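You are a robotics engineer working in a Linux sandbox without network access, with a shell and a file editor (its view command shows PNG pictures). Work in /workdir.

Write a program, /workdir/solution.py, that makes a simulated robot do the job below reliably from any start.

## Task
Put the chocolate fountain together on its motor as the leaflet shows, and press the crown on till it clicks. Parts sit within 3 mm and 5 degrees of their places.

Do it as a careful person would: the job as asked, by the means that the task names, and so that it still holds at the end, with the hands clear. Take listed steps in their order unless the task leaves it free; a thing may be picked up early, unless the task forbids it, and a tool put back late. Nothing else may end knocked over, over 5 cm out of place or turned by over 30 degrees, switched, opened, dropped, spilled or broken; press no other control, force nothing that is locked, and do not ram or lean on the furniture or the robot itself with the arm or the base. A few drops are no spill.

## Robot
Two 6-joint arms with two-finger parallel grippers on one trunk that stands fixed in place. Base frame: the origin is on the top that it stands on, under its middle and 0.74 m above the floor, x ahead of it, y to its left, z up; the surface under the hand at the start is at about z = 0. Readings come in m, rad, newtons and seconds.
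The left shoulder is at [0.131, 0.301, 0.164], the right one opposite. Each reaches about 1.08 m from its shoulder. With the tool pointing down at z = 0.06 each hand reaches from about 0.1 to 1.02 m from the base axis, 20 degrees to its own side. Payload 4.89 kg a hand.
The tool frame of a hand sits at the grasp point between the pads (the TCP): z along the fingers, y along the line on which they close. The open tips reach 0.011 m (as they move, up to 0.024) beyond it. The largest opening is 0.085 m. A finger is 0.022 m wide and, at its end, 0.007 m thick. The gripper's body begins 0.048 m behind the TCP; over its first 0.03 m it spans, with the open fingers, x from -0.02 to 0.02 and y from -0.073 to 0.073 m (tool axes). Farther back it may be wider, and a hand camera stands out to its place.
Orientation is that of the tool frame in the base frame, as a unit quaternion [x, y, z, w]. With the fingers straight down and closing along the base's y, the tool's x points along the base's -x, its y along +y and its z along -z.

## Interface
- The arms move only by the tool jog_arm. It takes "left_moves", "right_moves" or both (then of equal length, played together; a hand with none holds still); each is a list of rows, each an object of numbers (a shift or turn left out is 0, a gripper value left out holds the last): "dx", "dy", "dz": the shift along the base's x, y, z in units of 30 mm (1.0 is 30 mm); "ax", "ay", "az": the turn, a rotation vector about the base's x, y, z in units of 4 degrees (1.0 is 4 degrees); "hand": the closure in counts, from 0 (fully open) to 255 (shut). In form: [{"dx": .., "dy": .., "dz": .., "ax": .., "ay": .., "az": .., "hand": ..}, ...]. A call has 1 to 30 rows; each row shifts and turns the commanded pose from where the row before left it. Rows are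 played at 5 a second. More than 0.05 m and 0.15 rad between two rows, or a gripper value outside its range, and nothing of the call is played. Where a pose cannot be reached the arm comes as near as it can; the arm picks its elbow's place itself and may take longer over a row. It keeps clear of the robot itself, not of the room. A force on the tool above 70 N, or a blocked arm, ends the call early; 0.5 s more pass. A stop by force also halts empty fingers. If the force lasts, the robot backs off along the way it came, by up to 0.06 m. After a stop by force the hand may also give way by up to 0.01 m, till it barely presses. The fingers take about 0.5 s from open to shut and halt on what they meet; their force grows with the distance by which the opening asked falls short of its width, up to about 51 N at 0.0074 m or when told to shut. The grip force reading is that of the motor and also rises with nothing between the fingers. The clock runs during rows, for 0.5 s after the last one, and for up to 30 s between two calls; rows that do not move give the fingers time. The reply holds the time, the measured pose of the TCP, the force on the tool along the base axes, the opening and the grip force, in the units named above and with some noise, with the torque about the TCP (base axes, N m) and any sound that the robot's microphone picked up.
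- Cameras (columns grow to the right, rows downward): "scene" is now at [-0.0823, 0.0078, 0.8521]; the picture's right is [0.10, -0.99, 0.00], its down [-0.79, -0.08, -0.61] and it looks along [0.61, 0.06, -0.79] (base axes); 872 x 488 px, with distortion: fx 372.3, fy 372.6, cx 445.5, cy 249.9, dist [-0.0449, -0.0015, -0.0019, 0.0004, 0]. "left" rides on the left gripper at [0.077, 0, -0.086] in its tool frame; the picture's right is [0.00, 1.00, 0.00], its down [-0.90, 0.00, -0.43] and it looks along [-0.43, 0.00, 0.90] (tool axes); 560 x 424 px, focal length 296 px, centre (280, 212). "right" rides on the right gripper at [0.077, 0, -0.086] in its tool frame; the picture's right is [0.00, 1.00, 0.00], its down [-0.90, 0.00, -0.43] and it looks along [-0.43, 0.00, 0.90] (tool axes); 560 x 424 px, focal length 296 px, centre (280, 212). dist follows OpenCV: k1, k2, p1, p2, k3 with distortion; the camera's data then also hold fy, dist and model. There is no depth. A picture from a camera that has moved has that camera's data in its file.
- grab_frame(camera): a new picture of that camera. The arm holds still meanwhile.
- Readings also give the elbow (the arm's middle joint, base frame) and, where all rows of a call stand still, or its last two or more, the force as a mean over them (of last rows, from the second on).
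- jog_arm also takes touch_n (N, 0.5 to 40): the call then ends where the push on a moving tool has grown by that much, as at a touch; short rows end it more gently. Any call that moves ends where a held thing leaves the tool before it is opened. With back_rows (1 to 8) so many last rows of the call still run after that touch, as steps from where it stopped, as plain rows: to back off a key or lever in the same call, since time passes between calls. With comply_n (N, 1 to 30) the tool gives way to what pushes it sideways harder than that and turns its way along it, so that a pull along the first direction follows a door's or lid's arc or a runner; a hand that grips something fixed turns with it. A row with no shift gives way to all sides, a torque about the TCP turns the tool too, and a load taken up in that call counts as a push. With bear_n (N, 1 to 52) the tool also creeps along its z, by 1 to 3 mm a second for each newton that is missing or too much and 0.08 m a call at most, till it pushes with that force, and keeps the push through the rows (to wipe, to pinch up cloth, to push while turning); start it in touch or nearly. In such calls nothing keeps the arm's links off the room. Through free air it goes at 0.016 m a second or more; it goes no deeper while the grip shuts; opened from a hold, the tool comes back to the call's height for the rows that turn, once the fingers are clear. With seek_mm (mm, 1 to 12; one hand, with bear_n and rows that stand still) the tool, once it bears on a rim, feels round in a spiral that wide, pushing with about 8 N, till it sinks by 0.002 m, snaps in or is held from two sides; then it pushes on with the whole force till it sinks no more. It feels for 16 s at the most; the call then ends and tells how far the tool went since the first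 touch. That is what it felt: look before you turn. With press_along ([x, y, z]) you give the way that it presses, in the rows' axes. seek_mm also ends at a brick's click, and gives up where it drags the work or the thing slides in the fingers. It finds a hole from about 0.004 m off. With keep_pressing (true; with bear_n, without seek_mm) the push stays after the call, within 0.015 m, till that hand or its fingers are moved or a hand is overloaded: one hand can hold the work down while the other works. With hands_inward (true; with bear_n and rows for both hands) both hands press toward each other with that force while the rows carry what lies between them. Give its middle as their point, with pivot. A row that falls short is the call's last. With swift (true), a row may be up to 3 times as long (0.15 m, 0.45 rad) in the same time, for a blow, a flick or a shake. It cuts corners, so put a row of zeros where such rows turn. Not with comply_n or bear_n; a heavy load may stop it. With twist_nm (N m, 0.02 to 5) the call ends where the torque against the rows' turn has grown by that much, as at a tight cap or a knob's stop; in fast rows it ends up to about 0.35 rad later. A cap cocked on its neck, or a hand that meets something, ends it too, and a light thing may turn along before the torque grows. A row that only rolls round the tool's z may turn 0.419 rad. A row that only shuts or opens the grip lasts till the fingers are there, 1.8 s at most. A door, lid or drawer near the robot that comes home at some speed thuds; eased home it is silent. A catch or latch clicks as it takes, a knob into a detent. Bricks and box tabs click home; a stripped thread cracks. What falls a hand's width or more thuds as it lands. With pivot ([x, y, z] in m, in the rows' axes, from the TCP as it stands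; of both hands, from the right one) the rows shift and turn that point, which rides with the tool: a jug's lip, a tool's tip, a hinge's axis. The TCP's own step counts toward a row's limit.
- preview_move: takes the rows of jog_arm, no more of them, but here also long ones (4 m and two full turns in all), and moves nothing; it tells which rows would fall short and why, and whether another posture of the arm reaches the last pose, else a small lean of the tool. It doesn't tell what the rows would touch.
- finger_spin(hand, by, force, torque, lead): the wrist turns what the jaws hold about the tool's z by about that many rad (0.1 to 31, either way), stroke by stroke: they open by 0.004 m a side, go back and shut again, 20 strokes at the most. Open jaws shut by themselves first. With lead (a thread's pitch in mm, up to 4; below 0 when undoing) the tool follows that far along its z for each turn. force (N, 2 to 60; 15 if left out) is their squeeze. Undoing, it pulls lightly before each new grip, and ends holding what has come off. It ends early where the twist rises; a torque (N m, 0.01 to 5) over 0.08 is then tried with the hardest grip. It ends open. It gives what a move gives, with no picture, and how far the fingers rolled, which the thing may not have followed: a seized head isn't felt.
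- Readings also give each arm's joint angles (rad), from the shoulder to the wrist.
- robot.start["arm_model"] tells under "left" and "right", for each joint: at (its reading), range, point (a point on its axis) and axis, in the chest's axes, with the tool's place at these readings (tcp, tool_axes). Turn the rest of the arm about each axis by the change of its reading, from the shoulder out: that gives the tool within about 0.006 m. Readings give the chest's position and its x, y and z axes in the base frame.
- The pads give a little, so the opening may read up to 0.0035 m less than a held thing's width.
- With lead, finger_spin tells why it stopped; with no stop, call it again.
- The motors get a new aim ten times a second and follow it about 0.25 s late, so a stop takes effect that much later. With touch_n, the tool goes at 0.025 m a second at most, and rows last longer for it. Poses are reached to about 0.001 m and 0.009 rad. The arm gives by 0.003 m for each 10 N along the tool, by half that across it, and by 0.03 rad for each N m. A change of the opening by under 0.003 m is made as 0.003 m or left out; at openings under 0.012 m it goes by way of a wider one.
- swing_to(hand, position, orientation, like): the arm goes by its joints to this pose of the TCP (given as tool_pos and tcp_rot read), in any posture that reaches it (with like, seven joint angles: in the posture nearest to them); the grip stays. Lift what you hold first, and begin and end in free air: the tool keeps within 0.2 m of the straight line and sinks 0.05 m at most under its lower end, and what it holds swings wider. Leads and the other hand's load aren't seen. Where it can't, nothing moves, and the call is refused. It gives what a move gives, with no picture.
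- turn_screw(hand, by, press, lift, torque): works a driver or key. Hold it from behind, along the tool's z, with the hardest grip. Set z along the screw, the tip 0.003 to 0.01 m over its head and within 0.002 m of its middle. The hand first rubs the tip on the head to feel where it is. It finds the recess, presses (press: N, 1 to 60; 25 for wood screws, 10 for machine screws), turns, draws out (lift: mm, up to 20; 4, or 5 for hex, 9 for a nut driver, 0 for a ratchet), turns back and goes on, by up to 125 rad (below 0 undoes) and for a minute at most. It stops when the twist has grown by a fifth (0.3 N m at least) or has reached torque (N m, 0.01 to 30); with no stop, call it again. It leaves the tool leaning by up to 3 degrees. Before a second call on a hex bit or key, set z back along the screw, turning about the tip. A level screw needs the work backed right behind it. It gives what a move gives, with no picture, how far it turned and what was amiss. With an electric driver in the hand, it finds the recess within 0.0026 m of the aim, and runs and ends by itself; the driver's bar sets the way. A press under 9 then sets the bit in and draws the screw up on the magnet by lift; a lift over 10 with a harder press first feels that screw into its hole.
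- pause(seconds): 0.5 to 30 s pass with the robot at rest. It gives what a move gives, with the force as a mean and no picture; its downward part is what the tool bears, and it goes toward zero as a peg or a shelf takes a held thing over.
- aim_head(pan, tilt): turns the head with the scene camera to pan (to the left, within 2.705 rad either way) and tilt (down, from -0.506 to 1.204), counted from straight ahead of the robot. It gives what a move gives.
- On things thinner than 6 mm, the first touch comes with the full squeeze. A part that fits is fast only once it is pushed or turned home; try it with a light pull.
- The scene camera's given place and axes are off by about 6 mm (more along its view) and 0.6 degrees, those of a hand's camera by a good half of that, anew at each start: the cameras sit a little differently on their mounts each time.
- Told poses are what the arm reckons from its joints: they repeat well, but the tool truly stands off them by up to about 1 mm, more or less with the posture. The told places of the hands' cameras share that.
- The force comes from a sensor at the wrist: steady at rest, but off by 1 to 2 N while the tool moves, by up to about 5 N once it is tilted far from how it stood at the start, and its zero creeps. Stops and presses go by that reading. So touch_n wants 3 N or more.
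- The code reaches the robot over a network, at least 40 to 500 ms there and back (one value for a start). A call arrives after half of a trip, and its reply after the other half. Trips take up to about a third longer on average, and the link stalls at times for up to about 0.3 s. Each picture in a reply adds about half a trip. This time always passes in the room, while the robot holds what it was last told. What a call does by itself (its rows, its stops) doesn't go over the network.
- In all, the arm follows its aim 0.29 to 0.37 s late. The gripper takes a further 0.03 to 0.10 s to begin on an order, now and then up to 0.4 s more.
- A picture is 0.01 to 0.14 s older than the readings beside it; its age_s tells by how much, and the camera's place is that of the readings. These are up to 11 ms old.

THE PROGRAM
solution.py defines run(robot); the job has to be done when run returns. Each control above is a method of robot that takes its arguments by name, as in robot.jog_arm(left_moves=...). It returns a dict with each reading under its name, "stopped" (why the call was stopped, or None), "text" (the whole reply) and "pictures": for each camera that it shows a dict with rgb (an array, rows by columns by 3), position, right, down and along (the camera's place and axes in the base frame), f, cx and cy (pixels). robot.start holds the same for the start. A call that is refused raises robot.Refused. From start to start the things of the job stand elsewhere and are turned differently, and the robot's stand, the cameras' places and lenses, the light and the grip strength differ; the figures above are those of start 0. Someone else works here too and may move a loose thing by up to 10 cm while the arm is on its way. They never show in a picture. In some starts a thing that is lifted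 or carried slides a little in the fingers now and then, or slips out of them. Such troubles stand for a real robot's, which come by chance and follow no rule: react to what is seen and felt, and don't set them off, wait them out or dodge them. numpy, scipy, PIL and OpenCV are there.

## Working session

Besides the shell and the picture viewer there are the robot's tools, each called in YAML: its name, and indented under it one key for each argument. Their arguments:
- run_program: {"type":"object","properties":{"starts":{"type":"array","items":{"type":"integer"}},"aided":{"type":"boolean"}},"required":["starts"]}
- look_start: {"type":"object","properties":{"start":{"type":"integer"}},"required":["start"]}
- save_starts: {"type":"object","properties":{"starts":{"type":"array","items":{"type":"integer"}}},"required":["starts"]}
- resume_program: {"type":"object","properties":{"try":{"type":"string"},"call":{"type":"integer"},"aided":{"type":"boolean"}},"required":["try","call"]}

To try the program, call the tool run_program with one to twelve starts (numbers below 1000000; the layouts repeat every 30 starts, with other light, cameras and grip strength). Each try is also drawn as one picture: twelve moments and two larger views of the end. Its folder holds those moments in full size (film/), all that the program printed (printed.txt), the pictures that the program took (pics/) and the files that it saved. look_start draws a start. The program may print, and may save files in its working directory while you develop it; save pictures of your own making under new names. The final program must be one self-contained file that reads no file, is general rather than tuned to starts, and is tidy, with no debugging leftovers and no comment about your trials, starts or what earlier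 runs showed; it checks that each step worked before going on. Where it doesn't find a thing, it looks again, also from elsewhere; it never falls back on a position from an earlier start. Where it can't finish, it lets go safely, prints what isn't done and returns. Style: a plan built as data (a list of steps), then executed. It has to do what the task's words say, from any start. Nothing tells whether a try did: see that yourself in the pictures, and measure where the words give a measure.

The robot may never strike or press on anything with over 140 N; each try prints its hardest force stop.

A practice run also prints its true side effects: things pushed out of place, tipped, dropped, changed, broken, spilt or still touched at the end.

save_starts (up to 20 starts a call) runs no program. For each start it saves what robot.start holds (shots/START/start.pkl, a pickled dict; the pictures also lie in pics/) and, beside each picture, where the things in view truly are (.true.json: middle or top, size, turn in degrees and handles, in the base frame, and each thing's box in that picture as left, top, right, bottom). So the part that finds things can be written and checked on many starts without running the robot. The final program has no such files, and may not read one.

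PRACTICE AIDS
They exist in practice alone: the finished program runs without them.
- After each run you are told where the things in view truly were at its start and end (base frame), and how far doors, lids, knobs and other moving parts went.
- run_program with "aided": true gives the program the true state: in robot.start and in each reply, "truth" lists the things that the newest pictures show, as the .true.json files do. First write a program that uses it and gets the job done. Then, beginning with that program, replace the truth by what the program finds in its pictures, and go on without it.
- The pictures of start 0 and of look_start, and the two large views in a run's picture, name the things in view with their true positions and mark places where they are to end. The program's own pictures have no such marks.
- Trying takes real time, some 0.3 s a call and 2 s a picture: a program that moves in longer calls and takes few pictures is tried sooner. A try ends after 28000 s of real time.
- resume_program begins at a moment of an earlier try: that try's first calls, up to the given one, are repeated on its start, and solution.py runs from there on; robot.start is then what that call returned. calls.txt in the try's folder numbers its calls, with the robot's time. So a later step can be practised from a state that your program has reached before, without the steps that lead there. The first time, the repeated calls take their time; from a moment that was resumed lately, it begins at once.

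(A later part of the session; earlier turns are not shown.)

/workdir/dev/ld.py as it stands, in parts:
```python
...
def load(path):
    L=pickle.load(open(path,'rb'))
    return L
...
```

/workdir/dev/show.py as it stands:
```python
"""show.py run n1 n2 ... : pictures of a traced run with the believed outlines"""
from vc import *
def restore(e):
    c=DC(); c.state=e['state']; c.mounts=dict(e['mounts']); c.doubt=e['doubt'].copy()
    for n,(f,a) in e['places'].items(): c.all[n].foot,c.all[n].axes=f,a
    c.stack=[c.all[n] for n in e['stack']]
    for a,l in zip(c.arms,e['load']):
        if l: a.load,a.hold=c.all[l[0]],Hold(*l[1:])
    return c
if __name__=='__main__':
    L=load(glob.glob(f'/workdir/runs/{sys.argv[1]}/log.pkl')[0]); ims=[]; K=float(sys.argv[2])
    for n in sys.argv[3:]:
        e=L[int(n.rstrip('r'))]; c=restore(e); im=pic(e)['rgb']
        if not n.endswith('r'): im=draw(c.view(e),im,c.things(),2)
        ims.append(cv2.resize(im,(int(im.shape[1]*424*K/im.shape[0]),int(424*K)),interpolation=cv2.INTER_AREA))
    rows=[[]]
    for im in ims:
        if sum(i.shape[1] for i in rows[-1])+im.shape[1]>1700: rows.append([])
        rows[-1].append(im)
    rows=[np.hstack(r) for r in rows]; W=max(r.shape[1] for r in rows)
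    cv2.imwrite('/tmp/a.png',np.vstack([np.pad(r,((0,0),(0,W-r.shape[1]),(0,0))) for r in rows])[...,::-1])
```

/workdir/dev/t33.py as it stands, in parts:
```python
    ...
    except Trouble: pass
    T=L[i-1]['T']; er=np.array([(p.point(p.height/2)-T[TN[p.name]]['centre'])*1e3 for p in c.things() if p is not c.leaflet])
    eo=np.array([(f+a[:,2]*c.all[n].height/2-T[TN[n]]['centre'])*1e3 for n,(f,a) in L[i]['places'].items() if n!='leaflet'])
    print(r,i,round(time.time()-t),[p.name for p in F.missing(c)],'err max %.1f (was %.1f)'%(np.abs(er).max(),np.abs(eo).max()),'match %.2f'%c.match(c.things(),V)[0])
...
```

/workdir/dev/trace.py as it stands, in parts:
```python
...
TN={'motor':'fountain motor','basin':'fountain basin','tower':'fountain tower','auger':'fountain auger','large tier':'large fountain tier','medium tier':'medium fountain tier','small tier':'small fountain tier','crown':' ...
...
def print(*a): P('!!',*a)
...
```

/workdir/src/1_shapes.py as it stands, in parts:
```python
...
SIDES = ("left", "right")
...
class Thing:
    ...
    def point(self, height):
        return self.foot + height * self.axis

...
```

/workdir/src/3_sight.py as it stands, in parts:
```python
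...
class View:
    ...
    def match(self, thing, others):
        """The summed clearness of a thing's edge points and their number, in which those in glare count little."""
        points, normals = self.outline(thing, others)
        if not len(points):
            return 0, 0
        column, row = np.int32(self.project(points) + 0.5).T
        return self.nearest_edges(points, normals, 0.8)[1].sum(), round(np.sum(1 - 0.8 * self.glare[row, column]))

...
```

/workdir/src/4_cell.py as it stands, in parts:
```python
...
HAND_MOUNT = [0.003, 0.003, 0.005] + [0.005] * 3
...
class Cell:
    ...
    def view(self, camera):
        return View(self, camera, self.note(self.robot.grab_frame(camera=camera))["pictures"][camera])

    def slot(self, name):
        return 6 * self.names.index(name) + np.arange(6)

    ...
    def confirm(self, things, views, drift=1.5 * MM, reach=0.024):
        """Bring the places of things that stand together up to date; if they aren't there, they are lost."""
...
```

```bash
cd /workdir/dev; sed -i "s/for p in c.things() if p is not c.leaflet\])/for p in c.things() if p is not c.leaflet and TN[p.name] in T])/; s/if n!='leaflet'\])/if n!='leaflet' and TN[n] in T])/" t33.py; cat > t34.py <<'E'
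from show import *
r='027_start206'; L=load(f'/workdir/runs/{r}/log.pkl'); c=restore(pickle.load(open(f'/tmp/cell_{r}.pkl','rb')))
for n,name in ((7,'motor'),(8,'basin'),(9,'basin'),(19,'basin'),(20,'basin'),(21,'basin')):
    v=c.view(L[n]); t=c.all[name]; m0=c.match([t],[v]); c.confirm([t],[v]); print(n,m0,c.match([t],[v]),c.mounts['left']*1e3,(t.point(t.height/2)-L[n]['T'][TN[name]]['centre'])*1e3)
E
python t34.py; cat /tmp/o1;  python t33.py 021_start104 027_start202 027_start203
```

```text
7 (np.float64(0.5352722968809793), 790) (np.float64(0.7203937020039598), 784) [ 3.01  6.15 -9.28  2.14 -4.73  0.83] [ 1.28  0.67 -0.05]
8 (np.float64(0.4515005752852014), 865) (np.float64(0.7137267859663545), 867) [ 2.94  5.92 -9.22  1.84 -4.52  0.93] [0.98 0.43 0.15]
9 (np.float64(0.6687501647135017), 1024) (np.float64(0.7612145444593514), 1023) [ 2.89  5.84 -9.2   1.67 -4.41  0.96] [1.17 0.32 0.18]
19 (np.float64(0.6401522299754104), 883) (np.float64(0.7132378971870487), 886) [ 2.86  5.85 -9.2   1.67 -4.33  0.97] [0.88 0.47 0.16]
20 (np.float64(0.6732797215941834), 1011) (np.float64(0.7631165882371674), 1004) [ 2.84  5.83 -9.2   1.6  -4.28  0.98] [1.02 0.26 0.18]
21 (np.float64(0.7132595106967919), 925) (np.float64(0.7958665582280586), 926) [ 2.75  5.8  -9.2   1.51 -4.08  1.01] [1.12 0.15 0.26]
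027_start206 7 52 [] err max 1.4 (was 6.7) match 0.69
     left [ 3.1  6.3 -9.2  2.2 -4.9  0.8] was [  8.1   8.9 -16.6  16.3  -3.5  12.2] end [  5.7   8.4 -15.4  15.1  -0.6  11.5] sd [1.3 1.4 0.9 2.4 2.3 1.4]
     right [-0.9 -0.3 -1.6  1.4 -2.   7.8] was [ 1.1  0.1 -2.   2.2 -9.7 18.6] end [ 0.9 -0.  -2.   2.1 -9.6 18.1] sd [0.3 0.3 0.3 0.8 0.9 1.4]
021_start104 7 51 [] err max 1.7 (was 2.7) match 0.69
     left [ 0.6  1.6  2.7  6.6 -0.6  3.4] was [-2.   6.   1.2 19.1  6.4  9.4] end [-0.1  2.3  1.6  7.2  0.9  6.6] sd [0.4 0.4 0.4 1.1 1.1 1.1]
     right [ 1.4  1.8  5.5 -6.  -2.3 -1.7] was [ 1.6  1.5  5.3 -4.  -4.3  2.3] end [ 1.6  2.1  5.2 -4.4 -4.   2.1] sd [0.4 0.4 0.3 0.9 0.8 1. ]
027_start202 7 54 [] err max 1.9 (was 1.9) match 0.61
     left [-1.7  1.9  6.5  2.8  2.2  0.5] was [-2.   2.9  6.8  3.5  2.1  3.2] end [-2.8  2.9  6.7  4.6  4.5  1.7] sd [0.6 0.6 0.5 1.3 1.3 1.1]
     right [-0.6  3.  -8.3  0.7  1.6 -1. ] was [-0.6  2.7 -8.2  1.6  1.2 -0. ] end [-0.7  2.7 -8.   1.4  2.1 -1.5] sd [0.3 0.3 0.3 0.8 0.8 1. ]
027_start203 7 49 [] err max 1.4 (was 1.9) match 0.64
     left [ 0.9  0.3  2.7 -1.3 -1.1  4.5] was [ 1.3  0.4  2.5 -1.6 -1.1  4.7] end [ 1.5 -0.2  2.5 -2.3 -2.1  3.6] sd [0.4 0.5 0.4 1.  1.  1. ]
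     right [ 0.1 -1.6  0.9  0.1 -3.3  4.4] was [ 0.2 -1.1  0.7  0.1 -3.6  4.9] end [ 0.4 -1.4  0.5 -0.3 -4.1  4.1] sd [0.3 0.3 0.3 0.9 0.8 1. ]
```

```bash
cd /workdir/dev; cat > t35.py <<'E'
"""first close views of a camera whose mount is unknown"""
from show import *
S=[]
for d in sorted(glob.glob('/workdir/runs/02[1-7]*/log.pkl')):
    L=load(d)
    i=next((i for i,e in enumerate(L) if 'basin' in e['tag']),0)
    if not i: continue
    for k in SIDES:
        S.append(np.sqrt(np.diag(L[i]['doubt'])[6*SIDES.index(k)+2])*1e3)
        n=[j for j in range(i,len(L)) if L[j]['cam']==k][:3]
        if len(n)<3 or not L[n[0]]['tag'].startswith('put') or any(L[j]['load'][SIDES.index(k)] for j in n): continue
        c=restore(L[n[0]]); sl=c.slot(k); true=c.mounts[k]; c.mounts[k]=np.zeros(6); c.doubt[sl]=c.doubt[:,sl]=0; c.doubt[sl,sl]=np.square(HAND_MOUNT)
        name=L[n[0]]['tag'].split('put the ')[1].split(' on')[0]; out=[]
        for j,things in zip(n,(c.stack[:],[c.all[name]],[c.all[name]])):
            v=c.view(L[j])
            try: c.confirm(things,[v]); out.append('%.2f'%c.match(things,[v])[0])
            except Trouble: out.append('lost'); break
        e=(c.mounts[k]-L[-1]['mounts'][k])*1e3
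        if np.abs(e[:3]).max()>2.5 or 'lost' in out: print(d.split('/')[-2],k,name,out,'true',np.round(L[-1]['mounts'][k]*1e3),'err',np.round(e,1),flush=True)
print(np.sort(S)[::-1][:20],len(S))
E
python t35.py
```

```text
021_start102 right basin ['0.46', '0.40', '0.38'] true [-3.  3.  8. -4. -4.  2.] err [ 2.4 -2.7 -8.7  2.2  3.3 -1.9]
021_start105 left large tier ['0.55', '0.61', '0.62'] true [ 4.  2.  3.  4.  2. -1.] err [-3.8 -1.   0.1 -3.8 -2.6  2.2]
021_start105 right basin ['0.66', '0.73', '0.70'] true [-4.  1.  1. -5.  3.  5.] err [ 3.6 -0.8 -1.5  1.7 -0.1 -3.1]
021_start106 right basin ['0.46', '0.47', 'lost'] true [-3.  0.  3. -0.  1. -1.] err [ 2.8  0.7 -4.5  2.3 -3.4 -1. ]
021_start88 left basin ['0.73', '0.81', '0.83'] true [ 3.  5. -2.  1.  2. -3.] err [-2.9 -4.4 -1.7 -1.3 -1.8  3. ]
022_start109 left basin ['0.69', '0.78', '0.82'] true [3. 5. 3. 3. 2. 1.] err [-4.  -5.2 -2.3 -1.6  0.8 -0.1]
022_start110 left large tier ['0.69', '0.74', '0.77'] true [-4. -2. -2.  2. -3.  6.] err [ 4.5  2.6 -1.6  2.5  0.  -3.4]
022_start110 right basin ['0.49', 'lost'] true [-1. -6.  3.  2. -8.  1.] err [ 1.2  5.7 -6.  -3.8  7.7 -1.1]
022_start116 right crown ['0.58', '0.59', '0.51'] true [-3.  3.  5. -1. -2.  3.] err [ 2.8 -3.  -1.5  0.1  0.5 -3.7]
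022_start117 left basin ['0.72', '0.79', '0.83'] true [ 2. -3. -1.  1. -2. -2.] err [-2.3  2.7  1.2  0.   1.7  2.1]
022_start118 left basin ['0.67', '0.78', '0.75'] true [ 0.  2.  6. -6.  7. -4.] err [-1.  -3.5 -1.6  1.1 -3.1  5.9]
022_start119 right basin ['0.62', '0.67', '0.62'] true [-2.  2.  3. -5. -4.  5.] err [ 2.  -1.9 -3.5  4.7  3.8 -4.8]
022_start120 left tower ['0.67', '0.60', '0.55'] true [ 0.  2.  7.  1.  2. -7.] err [ 0.4 -3.  -4.   2.4 -3.7  5.3]
022_start121 right basin ['0.41', '0.41', '0.35'] true [-0. -1. -9. -2.  0. -8.] err [ 0.7  1.3  7.2  1.7 -3.6  5.3]
022_start122 right basin ['0.65', '0.76', '0.77'] true [ 4. -1. -3.  6. -5.  2.] err [-3.5  1.7  1.2 -0.9  0.8 -4.5]
022_start123 left basin ['0.75', '0.79', '0.83'] true [ 3.  2.  4. -0. -0. -4.] err [-3.5 -2.7 -0.8 -0.3 -0.1  4.1]
022_start124 right basin ['0.58', '0.68', 'lost'] true [-2.  3. -5.  4.  1. -3.] err [ 0.5 -1.2 -0.1 -2.9 -2.3  3. ]
025_start1024 left tower ['0.74', '0.55', '0.54'] true [-4. -6.  3. -0.  2.  7.] err [ 3.   4.1  3.4  4.7 -0.  -3.3]
027_start200 left large tier ['0.69', '0.75', '0.77'] true [ 3.  1.  5.  5.  0. -4.] err [-3.2  0.2 -1.  -1.8  2.   1.9]
027_start201 right basin ['0.71', '0.80', '0.79'] true [ 4. -1. -2.  5. -4. -1.] err [-3.9  1.8  0.8 -1.9  1.1 -0.5]
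027_start202 left basin ['0.46', '0.35', '0.35'] true [-3.  3.  7.  5.  5.  2.] err [ 2.7 -1.9 -6.9 -3.9 -5.2 -2. ]
027_start205 right basin ['0.71', '0.80', '0.82'] true [-2.  2.  4.  5.  3.  9.] err [ 1.6 -2.7 -1.4 -0.8  0.4 -7.2]
027_start206 left basin ['0.44', '0.42', '0.41'] true [  6.   8. -15.  15.  -1.  11.] err [ -5.5  -7.2  11.1 -13.7  -1.1 -12.4]
027_start207 left basin ['0.63', '0.70', '0.69'] true [-5.  1.  2. -3. 10. -1.] err [ 5.  -1.1 -1.2  3.4 -6.3  3.3]
[1.   0.46 0.44 0.43 0.42 0.41 0.41 0.41 0.41 0.4  0.39 0.39 0.39 0.38 0.38 0.38 0.37 0.37 0.37 0.37] 54
```

```bash
cd /workdir; for r in 204 200; do echo $r; awk '/INJECT/{s=""} {s=s"\n"$0} END{print s}' runs/027_start$r/trace.txt | cut -c1-150 | head -32; done; echo 202; grep -n "INJECT" runs/027_start202/trace.txt; awk '/INJECT tower/{f=1} f{print; n++} n>26{exit}' runs/027_start202/trace.txt | cut -c1-150
```

```text
204

  188   INJECT tower 18 [ 568.8 -118.9  131.7] from stack 54
  195   MOVED small fountain tier [0.425, -0.116, 0.026] [0.424, -0.108, 0.026] 0
  197 !! Trouble in the step 'put the tower on the basin': the tower slipped out of the fingers
  200 == find all things cpu 61
  266   fit v36 tower 0.46/317 err [-0.3  0.4 -0.3] tilt 94.5/95 0.46 0.46 0.44 0.41
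  316   fit v40 tower 0.54/558 err [-0.5  0.1 -1.8] tilt 94.9/95 
  316 == put the tower on the basin cpu 199
  321   grasp left tower [ -5.8 -20.8 -29. ] axis [-98.3  16.3  -8.6]
  329   fit v44 tower 0.75/426 err [ 0.2  1.2 -1.5] tilt 94.9/95 
  332   fit v45 tower 0.75/550 err [-0.1  1.6 -1.2] tilt 94.9/95 
  335   fit v46 tower 0.70/740 err [-0.2  1.4 -1.1] tilt 94.8/95 
  340   set_down left [520.1 139.3   8. ] axis [  0.   0. 100.]
  354   STOP stopped in row 22 (left hand): the held thing left the tool; the commanded pose is now the measured 
  354 !! Trouble in the step 'put the tower on the basin': the tower slipped out of the fingers
  362 == find all things cpu 212
  382   fit v47 tower 0.42/511 err [-1.6 -0.6  1.1] tilt 94.8/100 0.42 0.36 0.23 0.20
  419   fit v51 tower 0.41/619 err [-1.6 -0.6  1.1] tilt 94.8/100 
  470   fit v55 tower 0.50/98 err [-102.6  -48.4    2.5] tilt 94.0/100 0.50 0.49 0.47 0.46
  523   fit v59 tower 0.22/108 err [-102.6  -48.4    2.5] tilt 94.0/100 
  630 !! Trouble in the step 'find all things': not found: tower
  630 == find all things cpu 1011
  682   fit v76 tower 0.45/513 err [-1.1 -0.6  1.2] tilt 94.9/100 0.45 0.44 0.36 0.31
  719   fit v80 tower 0.42/622 err [-1.1 -0.6  1.2] tilt 94.9/100 
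  769   fit v84 tower 0.49/148 err [-97.5 -47.2   3.4] tilt 89.9/100 0.49 0.47 0.45 0.44
  826   fit v88 tower 0.29/229 err [-97.5 -47.2   3.4] tilt 89.9/100 
  933 !! Trouble in the step 'find all things': not found: tower
  933 !! Not done: find all things; put the tower on the basin; put the auger on the tower; put the large tier on the tower; put the medium tier on th
  933 END cpu 1779 105 pictures
200

  874   INJECT small tier 17 [461.4  81.4 289.1] from stack 57
  883 !! Trouble in the step 'put the small tier on the tower': the small tier slipped out of the fingers
  886 == find all things cpu 171
  962   fit v130 small tier 0.40/317 err [ 348.2 -188.3    1.3] tilt 121.9/110 0.42 0.40 0.39 0.39
 1004   fit v134 small tier 0.17/747 err [ 348.2 -188.3    1.3] tilt 121.9/110 
 1109   fit v138 small tier 0.35/889 err [-64.3 -54.    0.9] tilt 120.1/110 0.36 0.36 0.35 0.34
 1159   fit v151 small tier 0.24/633 err [-64.3 -54.    0.9] tilt 120.1/110 
 1159 !! Trouble in the step 'find all things': not found: small tier
 1159 == find all things cpu 443
 1258   fit v159 small tier 0.40/314 err [ 348.2 -175.3    1.3] tilt 121.9/110 0.40 0.39 0.37 0.37
 1301   fit v163 small tier 0.17/749 err [ 348.2 -175.3    1.3] tilt 121.9/110 
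 1349   fit v167 small tier 0.34/191 err [347.4  66.3  -6.4] tilt 121.6/110 0.40 0.38 0.34 0.34
 1398   fit v171 small tier 0.19/758 err [347.4  66.3  -6.4] tilt 121.6/110 
 1452   fit v167 small tier 0.38/91 err [ 158.7 -166.8   -6.4] tilt 121.6/110 0.38 0.36 0.36 0.35
 1503   fit v184 small tier 0.29/134 err [ 158.7 -166.8   -6.4] tilt 121.6/110 
 1503 !! Trouble in the step 'find all things': not found: small tier
 1503 !! Not done: find all things; put the small tier on the tower; put the crown on the tower; press the crown on till it clicks; look the fountain 
 1503 END cpu 715 188 pictures
202
27:   78   INJECT basin 16 [505.5  31.5 165.6] from stack 88
87:  884   INJECT tower 10 [480.8  -4.6 112.1] from stack 131
112: 1023   INJECT auger 20 [512.6  36.5 234. ] from stack 81
148: 1276   INJECT large tier 16 [528.9 150.8 289.2] from stack 77
189: 1539   INJECT medium tier 8 [482.4 228.3 113.5] from stack 168
214: 1658   INJECT small tier 8 [454.  135.4 197.1] from stack 131
240: 1781   INJECT crown 16 [491.2 180.2 137.2] from stack 124
  884   INJECT tower 10 [480.8  -4.6 112.1] from stack 131
  892 !! Trouble in the step 'put the tower on the basin': the tower slipped out of the fingers
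  895 == find all things cpu 775
  914   fit v96 tower 0.57/1124 err [-0.   1.4 -0. ] tilt 0.0/0 0.57 0.57 0.57 0.57
  955   fit v100 tower 0.54/1089 err [-0.3  1.4  0. ] tilt 0.0/0 
  955 == put the tower on the basin cpu 793
  959   fit v104 basin+ 0.63/546 err [-0.2  1.2 -0.6] tilt 0.1/0 
  959   grasp right tower [ 30.   0. -25.] axis [ -0.  -0. 100.]
  961   fit v105 tower 0.52/374 err [-0.2  1.1 -0. ] tilt 0.0/0 
  964   fit v106 tower 0.49/453 err [-0.3  1.  -0.2] tilt 0.0/0 
  966   fit v107 tower 0.54/531 err [ 0.1  1.4 -0.5] tilt 0.1/0 
  975   fit v109 leaflet 0.78/312 err [-0.5  0.7  1.7] tilt 0.3/0 
  975   fit v108 tower 0.62/470 err [ 0.6  0.4 -0.7] tilt 0.7/0 0.62 0.62
  975   fit v108 basin+ 0.63/753 err [ 0.2  0.9 -0.6] tilt 0.1/0 
  982   fit v110 tower 0.62/471 err [ 0.3  0.1 -0.5] tilt 0.7/1 0.62 0.62
  982   fit v110 basin+ 0.67/499 err [ 0.2  0.7 -0.7] tilt 0.1/0 
  995   touch [-0.3 -1.1 -0. ] [ 1.3 -1.1  0.7]
  998   fit v111 tower+ 0.62/1246 err [ 0.   0.9 -0.8] tilt 0.0/0 
  998   fit v111 tower 0.58/347 err [ 0.1  1.  -0.9] tilt 0.0/0 
  998 == put the auger on the tower cpu 798
 1008   fit v113 tower+ 0.51/267 err [-0.2  0.5 -0.7] tilt 0.1/0 
 1008   grasp left auger [-45.5   0.  -30. ] axis [ -0.   -0.1 100. ]
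 1012   fit v114 auger 0.41/272 err [-1.7  1.  -0.3] tilt 0.0/0 
 1015   fit v115 auger 0.43/326 err [-2.   0.9 -0.5] tilt 0.1/0 
 1018   fit v116 auger 0.41/399 err [-2.   0.8 -0.5] tilt 0.1/0 
 1023   INJECT auger 20 [512.6  36.5 234. ] from stack 81
 1034   heard thud
```

```bash
cd /workdir; sed -n 27,60p runs/027_start202/trace.txt | cut -c1-140; cd dev; python - <<'E'
from show import *
L=load('/workdir/runs/027_start200/log.pkl'); print([(i,e['cam'][0]) for i,e in enumerate(L) if 128<i<156]); print(L[133]['T']['small fountain tier'], L[129]['places']['small tier'][0] if 'small tier' in L[129]['places'] else None)
E
python show.py 027_start200 0.8 130r 131r 132r 138r 139r 140r
```

```text
   78   INJECT basin 16 [505.5  31.5 165.6] from stack 88
   87   MOVED fountain tower [0.473, -0.058, 0.083] [0.497, -0.181, 0.028] 95
   88 !! Trouble in the step 'put the basin on the motor': the basin slipped out of the fingers
   94 == find all things cpu 48
  112   fit v11 basin 0.63/2174 err [-1.2  1.2  0.4] tilt 16.8/16 0.63 0.63 0.58 0.58
  165   fit v15 basin 0.66/2456 err [-1.3  1.1  0.3] tilt 16.8/16 
  212   fit v19 tower 0.42/398 err [-4.4 -1.2 -6.3] tilt 89.9/95 0.42 0.36 0.36 0.35
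  263   fit v23 tower 0.29/503 err [-4.4 -1.2 -6.3] tilt 89.9/95 
  316   fit v27 tower 0.42/266 err [-1.4 -1.3 -7.3] tilt 93.9/95 0.42 0.42 0.42 0.41
  366   fit v31 tower 0.42/504 err [-0.8 -0.9 -6.2] tilt 93.6/95 
  366 == put the basin on the motor cpu 419
  373   fit v35 motor 0.60/691 err [-1.2  0.8 -0.6] tilt 0.1/0 
  373   grasp left basin [  2.5   8.5 -14.5] axis [-24.2 -15.7  95.7]
  374   fit v36 basin 0.68/931 err [-1.5  0.8  0.1] tilt 16.8/16 
  378   fit v37 basin 0.62/1115 err [-1.6  1.  -0. ] tilt 16.7/16 
  380   fit v38 basin 0.64/1071 err [-1.4  0.8 -0.2] tilt 16.7/16 
  390   fit v40 leaflet 0.77/313 err [-1.   1.4  1.6] tilt 0.3/0 
  390   fit v39 basin 0.70/1060 err [-1.2 -0.2 -0.3] tilt 0.1/0 0.70 0.70
  390   fit v39 motor 0.44/138 err [-0.7  0.6 -0.5] tilt 0.1/0 
  397   fit v41 basin 0.70/1061 err [-1.3  0.  -0.3] tilt 0.2/0 0.70 0.70
  408   touch [-0.9 -0.1  0.3] [-0.3 -0.6 -1.3]
  411   fit v42 basin+ 0.65/1242 err [-0.2  0.8 -0.4] tilt 0.0/0 
  411   fit v42 basin 0.68/959 err [-0.2  0.8 -0.4] tilt 0.1/0 
  411 == put the tower on the basin cpu 423
  415   grasp left tower [ 85.8 -10.4 -28.3] axis [-10.6 -99.2  -6.2]
  418   fit v44 tower 0.36/427 err [ 2.   3.6 -6.3] tilt 93.6/95 
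  421   fit v45 tower 0.25/564 err [ 2.   3.6 -6.3] tilt 93.6/95 
  421 !! Trouble in the step 'put the tower on the basin': the tower is not where it was
  428 == find all things cpu 425
  452   fit v46 tower 0.49/476 err [-0.2 -0.1 -4.8] tilt 92.2/95 0.49 0.46 0.46 0.33
  486   fit v50 tower 0.44/507 err [-0.2 -0.1 -4.8] tilt 92.2/95 
  533   fit v54 tower 0.39/395 err [-4.2 -0.6 -6.4] tilt 90.0/95 0.39 0.39 0.39 0.38
  583   fit v58 tower 0.32/507 err [-4.2 -0.6 -6.4] tilt 90.0/95 
  635   fit v62 tower 0.40/266 err [-2.1 -1.3 -7.4] tilt 93.9/95 0.41 0.40 0.40 0.39
[(129, 's'), (130, 'l'), (131, 'l'), (132, 'l'), (133, 's'), (134, 'l'), (135, 'l'), (136, 'l'), (137, 's'), (138, 'l'), (139, 'l'), (140, 'l'), (141, 's'), (142, 'l'), (143, 'l'), (144, 'l'), (145, 'r'), (146, 'r'), (147, 'r'), (148, 's'), (149, 's'), (150, 's'), (151, 'l'), (152, 'l'), (153, 'l'), (154, 's'), (155, 'l')]
{'name': 'small fountain tier', 'centre': [0.348, 0.256, 0.032], 'size': [0.082, 0.082, 0.036], 'yaw': 54.0, 'tilt': 110, 'foot_top_z': [-0.019, 0.082]} None
```

View /tmp/a.png

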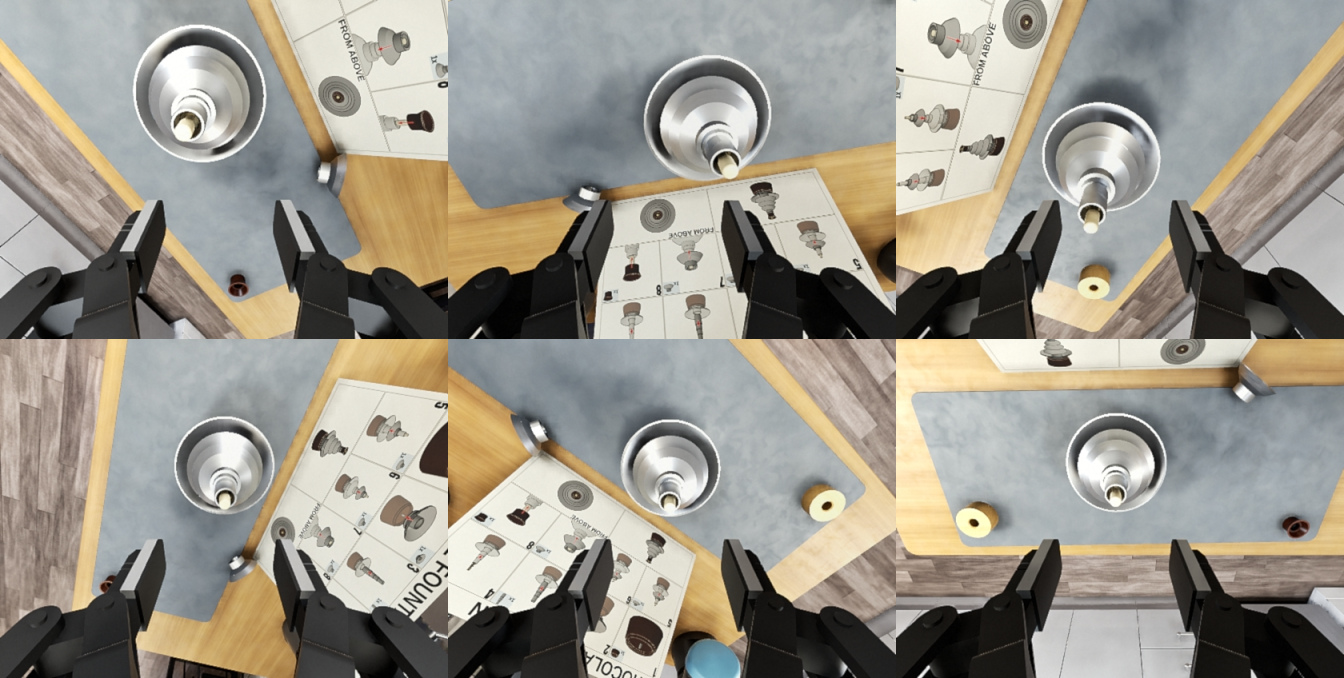

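```bash
cd /workdir; for r in 203 205; do echo $r; awk '/INJECT/{s=""} {s=s"\n"$0} END{print s}' runs/027_start$r/trace.txt | cut -c1-150 | head -14; done; cd dev; python - <<'E'
from show import *
for r,t in (('203',0),('205',0)):
    L=load(f'/workdir/runs/027_start{r}/log.pkl'); 
    T=[l for l in open(f'/workdir/runs/027_start{r}/trace.txt') if 'INJECT' in l][-1]; t=float(T.split()[0]); i=next(i for i,e in enumerate(L) if e['state']['time_s']>t)
    print(r,i,[(j,L[j]['cam'][0]) for j in range(i,i+9)]); print({k:(v['centre'],v['tilt']) for k,v in L[i+3]['T'].items() if 'tier' in k or 'motor' in k})
E
```

```text
203

  543   INJECT large tier 13 [435.5 159.4 237.5] from stack 195
  549   heard thud
  551 !! Trouble in the step 'put the large tier on the tower': the large tier slipped out of the fingers
  554 == find all things cpu 116
  574   fit v86 large tier 0.50/248 err [ 156.3 -242.2   98.2] tilt 127.4/18 0.50 0.34 0.29 0.27
  626   fit v90 large tier 0.08/1152 err [ 156.3 -242.2   98.2] tilt 127.4/18 
  646   fit v94 large tier 0.40/243 err [ 247.1 -249.4  -14.2] tilt 135.4/18 0.40 0.34 0.29 0.29
  687   fit v98 large tier 0.12/1100 err [ 247.1 -249.4  -14.2] tilt 135.4/18 
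  687   fit v94 large tier 0.49/192 err [ 225.7 -164.6    2.9] tilt 128.4/18 0.49 0.41 0.39 0.37
  740   fit v102 large tier 0.11/1090 err [ 225.7 -164.6    2.9] tilt 128.4/18 
  760   fit v106 large tier 0.38/209 err [245.4 272.8 -14.4] tilt 136.3/18 0.38 0.33 0.33 0.33
  809   fit v110 large tier 0.15/1128 err [245.4 272.8 -14.4] tilt 136.3/18 
  866   fit v106 large tier 0.38/223 err [374.7 425.2 -14.4] tilt 136.4/18 0.38 0.28 0.28 0.26
205

  607   INJECT large tier 9 [437.  203.7 182.5] from stack 207
  614 !! Trouble in the step 'put the large tier on the tower': the large tier slipped out of the fingers
  619 == find all things cpu 269
  689   fit v89 small tier+ 0.15/2152 err [ -2.  -27.5  -0.3] tilt 0.0/0 0.35 0.35 0.34 0.32
  746   fit v93 small tier+ 0.14/1326 err [  37.  -144.5   -0.3] tilt 0.0/0 0.36 0.36 0.35 0.35
  746   fit v93 large tier 0.43/187 err [295.6 233.9  -3.2] tilt 135.9/15 0.43 0.42 0.41 0.41
  799   fit v97 large tier 0.17/1088 err [295.6 233.9  -3.2] tilt 135.9/15 
  799   fit v93 large tier 0.37/899 err [ -30.1 -220.7  119.2] tilt 107.4/15 0.37 0.35 0.30 0.28
  850   fit v101 large tier 0.17/1210 err [ -30.1 -220.7  119.2] tilt 107.4/15 
  908   fit v93 large tier 0.39/482 err [337.2 249.3  -3.3] tilt 136.6/15 0.39 0.39 0.35 0.32
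  959   fit v114 large tier 0.17/1063 err [337.2 249.3  -3.3] tilt 136.6/15 
  959   fit v93 small tier 0.37/727 err [-152.7 -548.     7.8] tilt 120.2/0 0.37 0.34 0.32 0.27
 1018   fit v118 small tier 0.20/735 err [-152.7 -548.     7.8] tilt 120.2/0 
203 86 [(86, 'l'), (87, 'l'), (88, 'l'), (89, 's'), (90, 'r'), (91, 'r'), (92, 'r'), (93, 's'), (94, 'l')]
{'fountain motor': ([0.537, -0.004, 0.042], 0), 'large fountain tier': ([0.43, 0.202, 0.044], 18), 'medium fountain tier': ([0.66, 0.196, 0.026], 0), 'small fountain tier': ([0.402, 0.243, 0.026], 0)}
205 85 [(85, 'l'), (86, 'l'), (87, 'l'), (88, 's'), (89, 'l'), (90, 'l'), (91, 'l'), (92, 's'), (93, 'l')]
{'fountain motor': ([0.481, 0.0, 0.042], 0), 'large fountain tier': ([0.464, 0.211, 0.041], 15), 'medium fountain tier': ([0.607, 0.351, 0.026], 0), 'small fountain tier': ([0.459, 0.229, 0.026], 0)}
```

```bash
cd /workdir/dev; python show.py 027_start203 0.8 86r 87r 88r; cp /tmp/a.png /tmp/b.png; python show.py 027_start205 0.8 85r 86r 87r; python -c "
import cv2,numpy as np
cv2.imwrite('/tmp/a.png',np.vstack([cv2.imread('/tmp/b.png'),cv2.imread('/tmp/a.png')]))"
```

```text
(no output)
```

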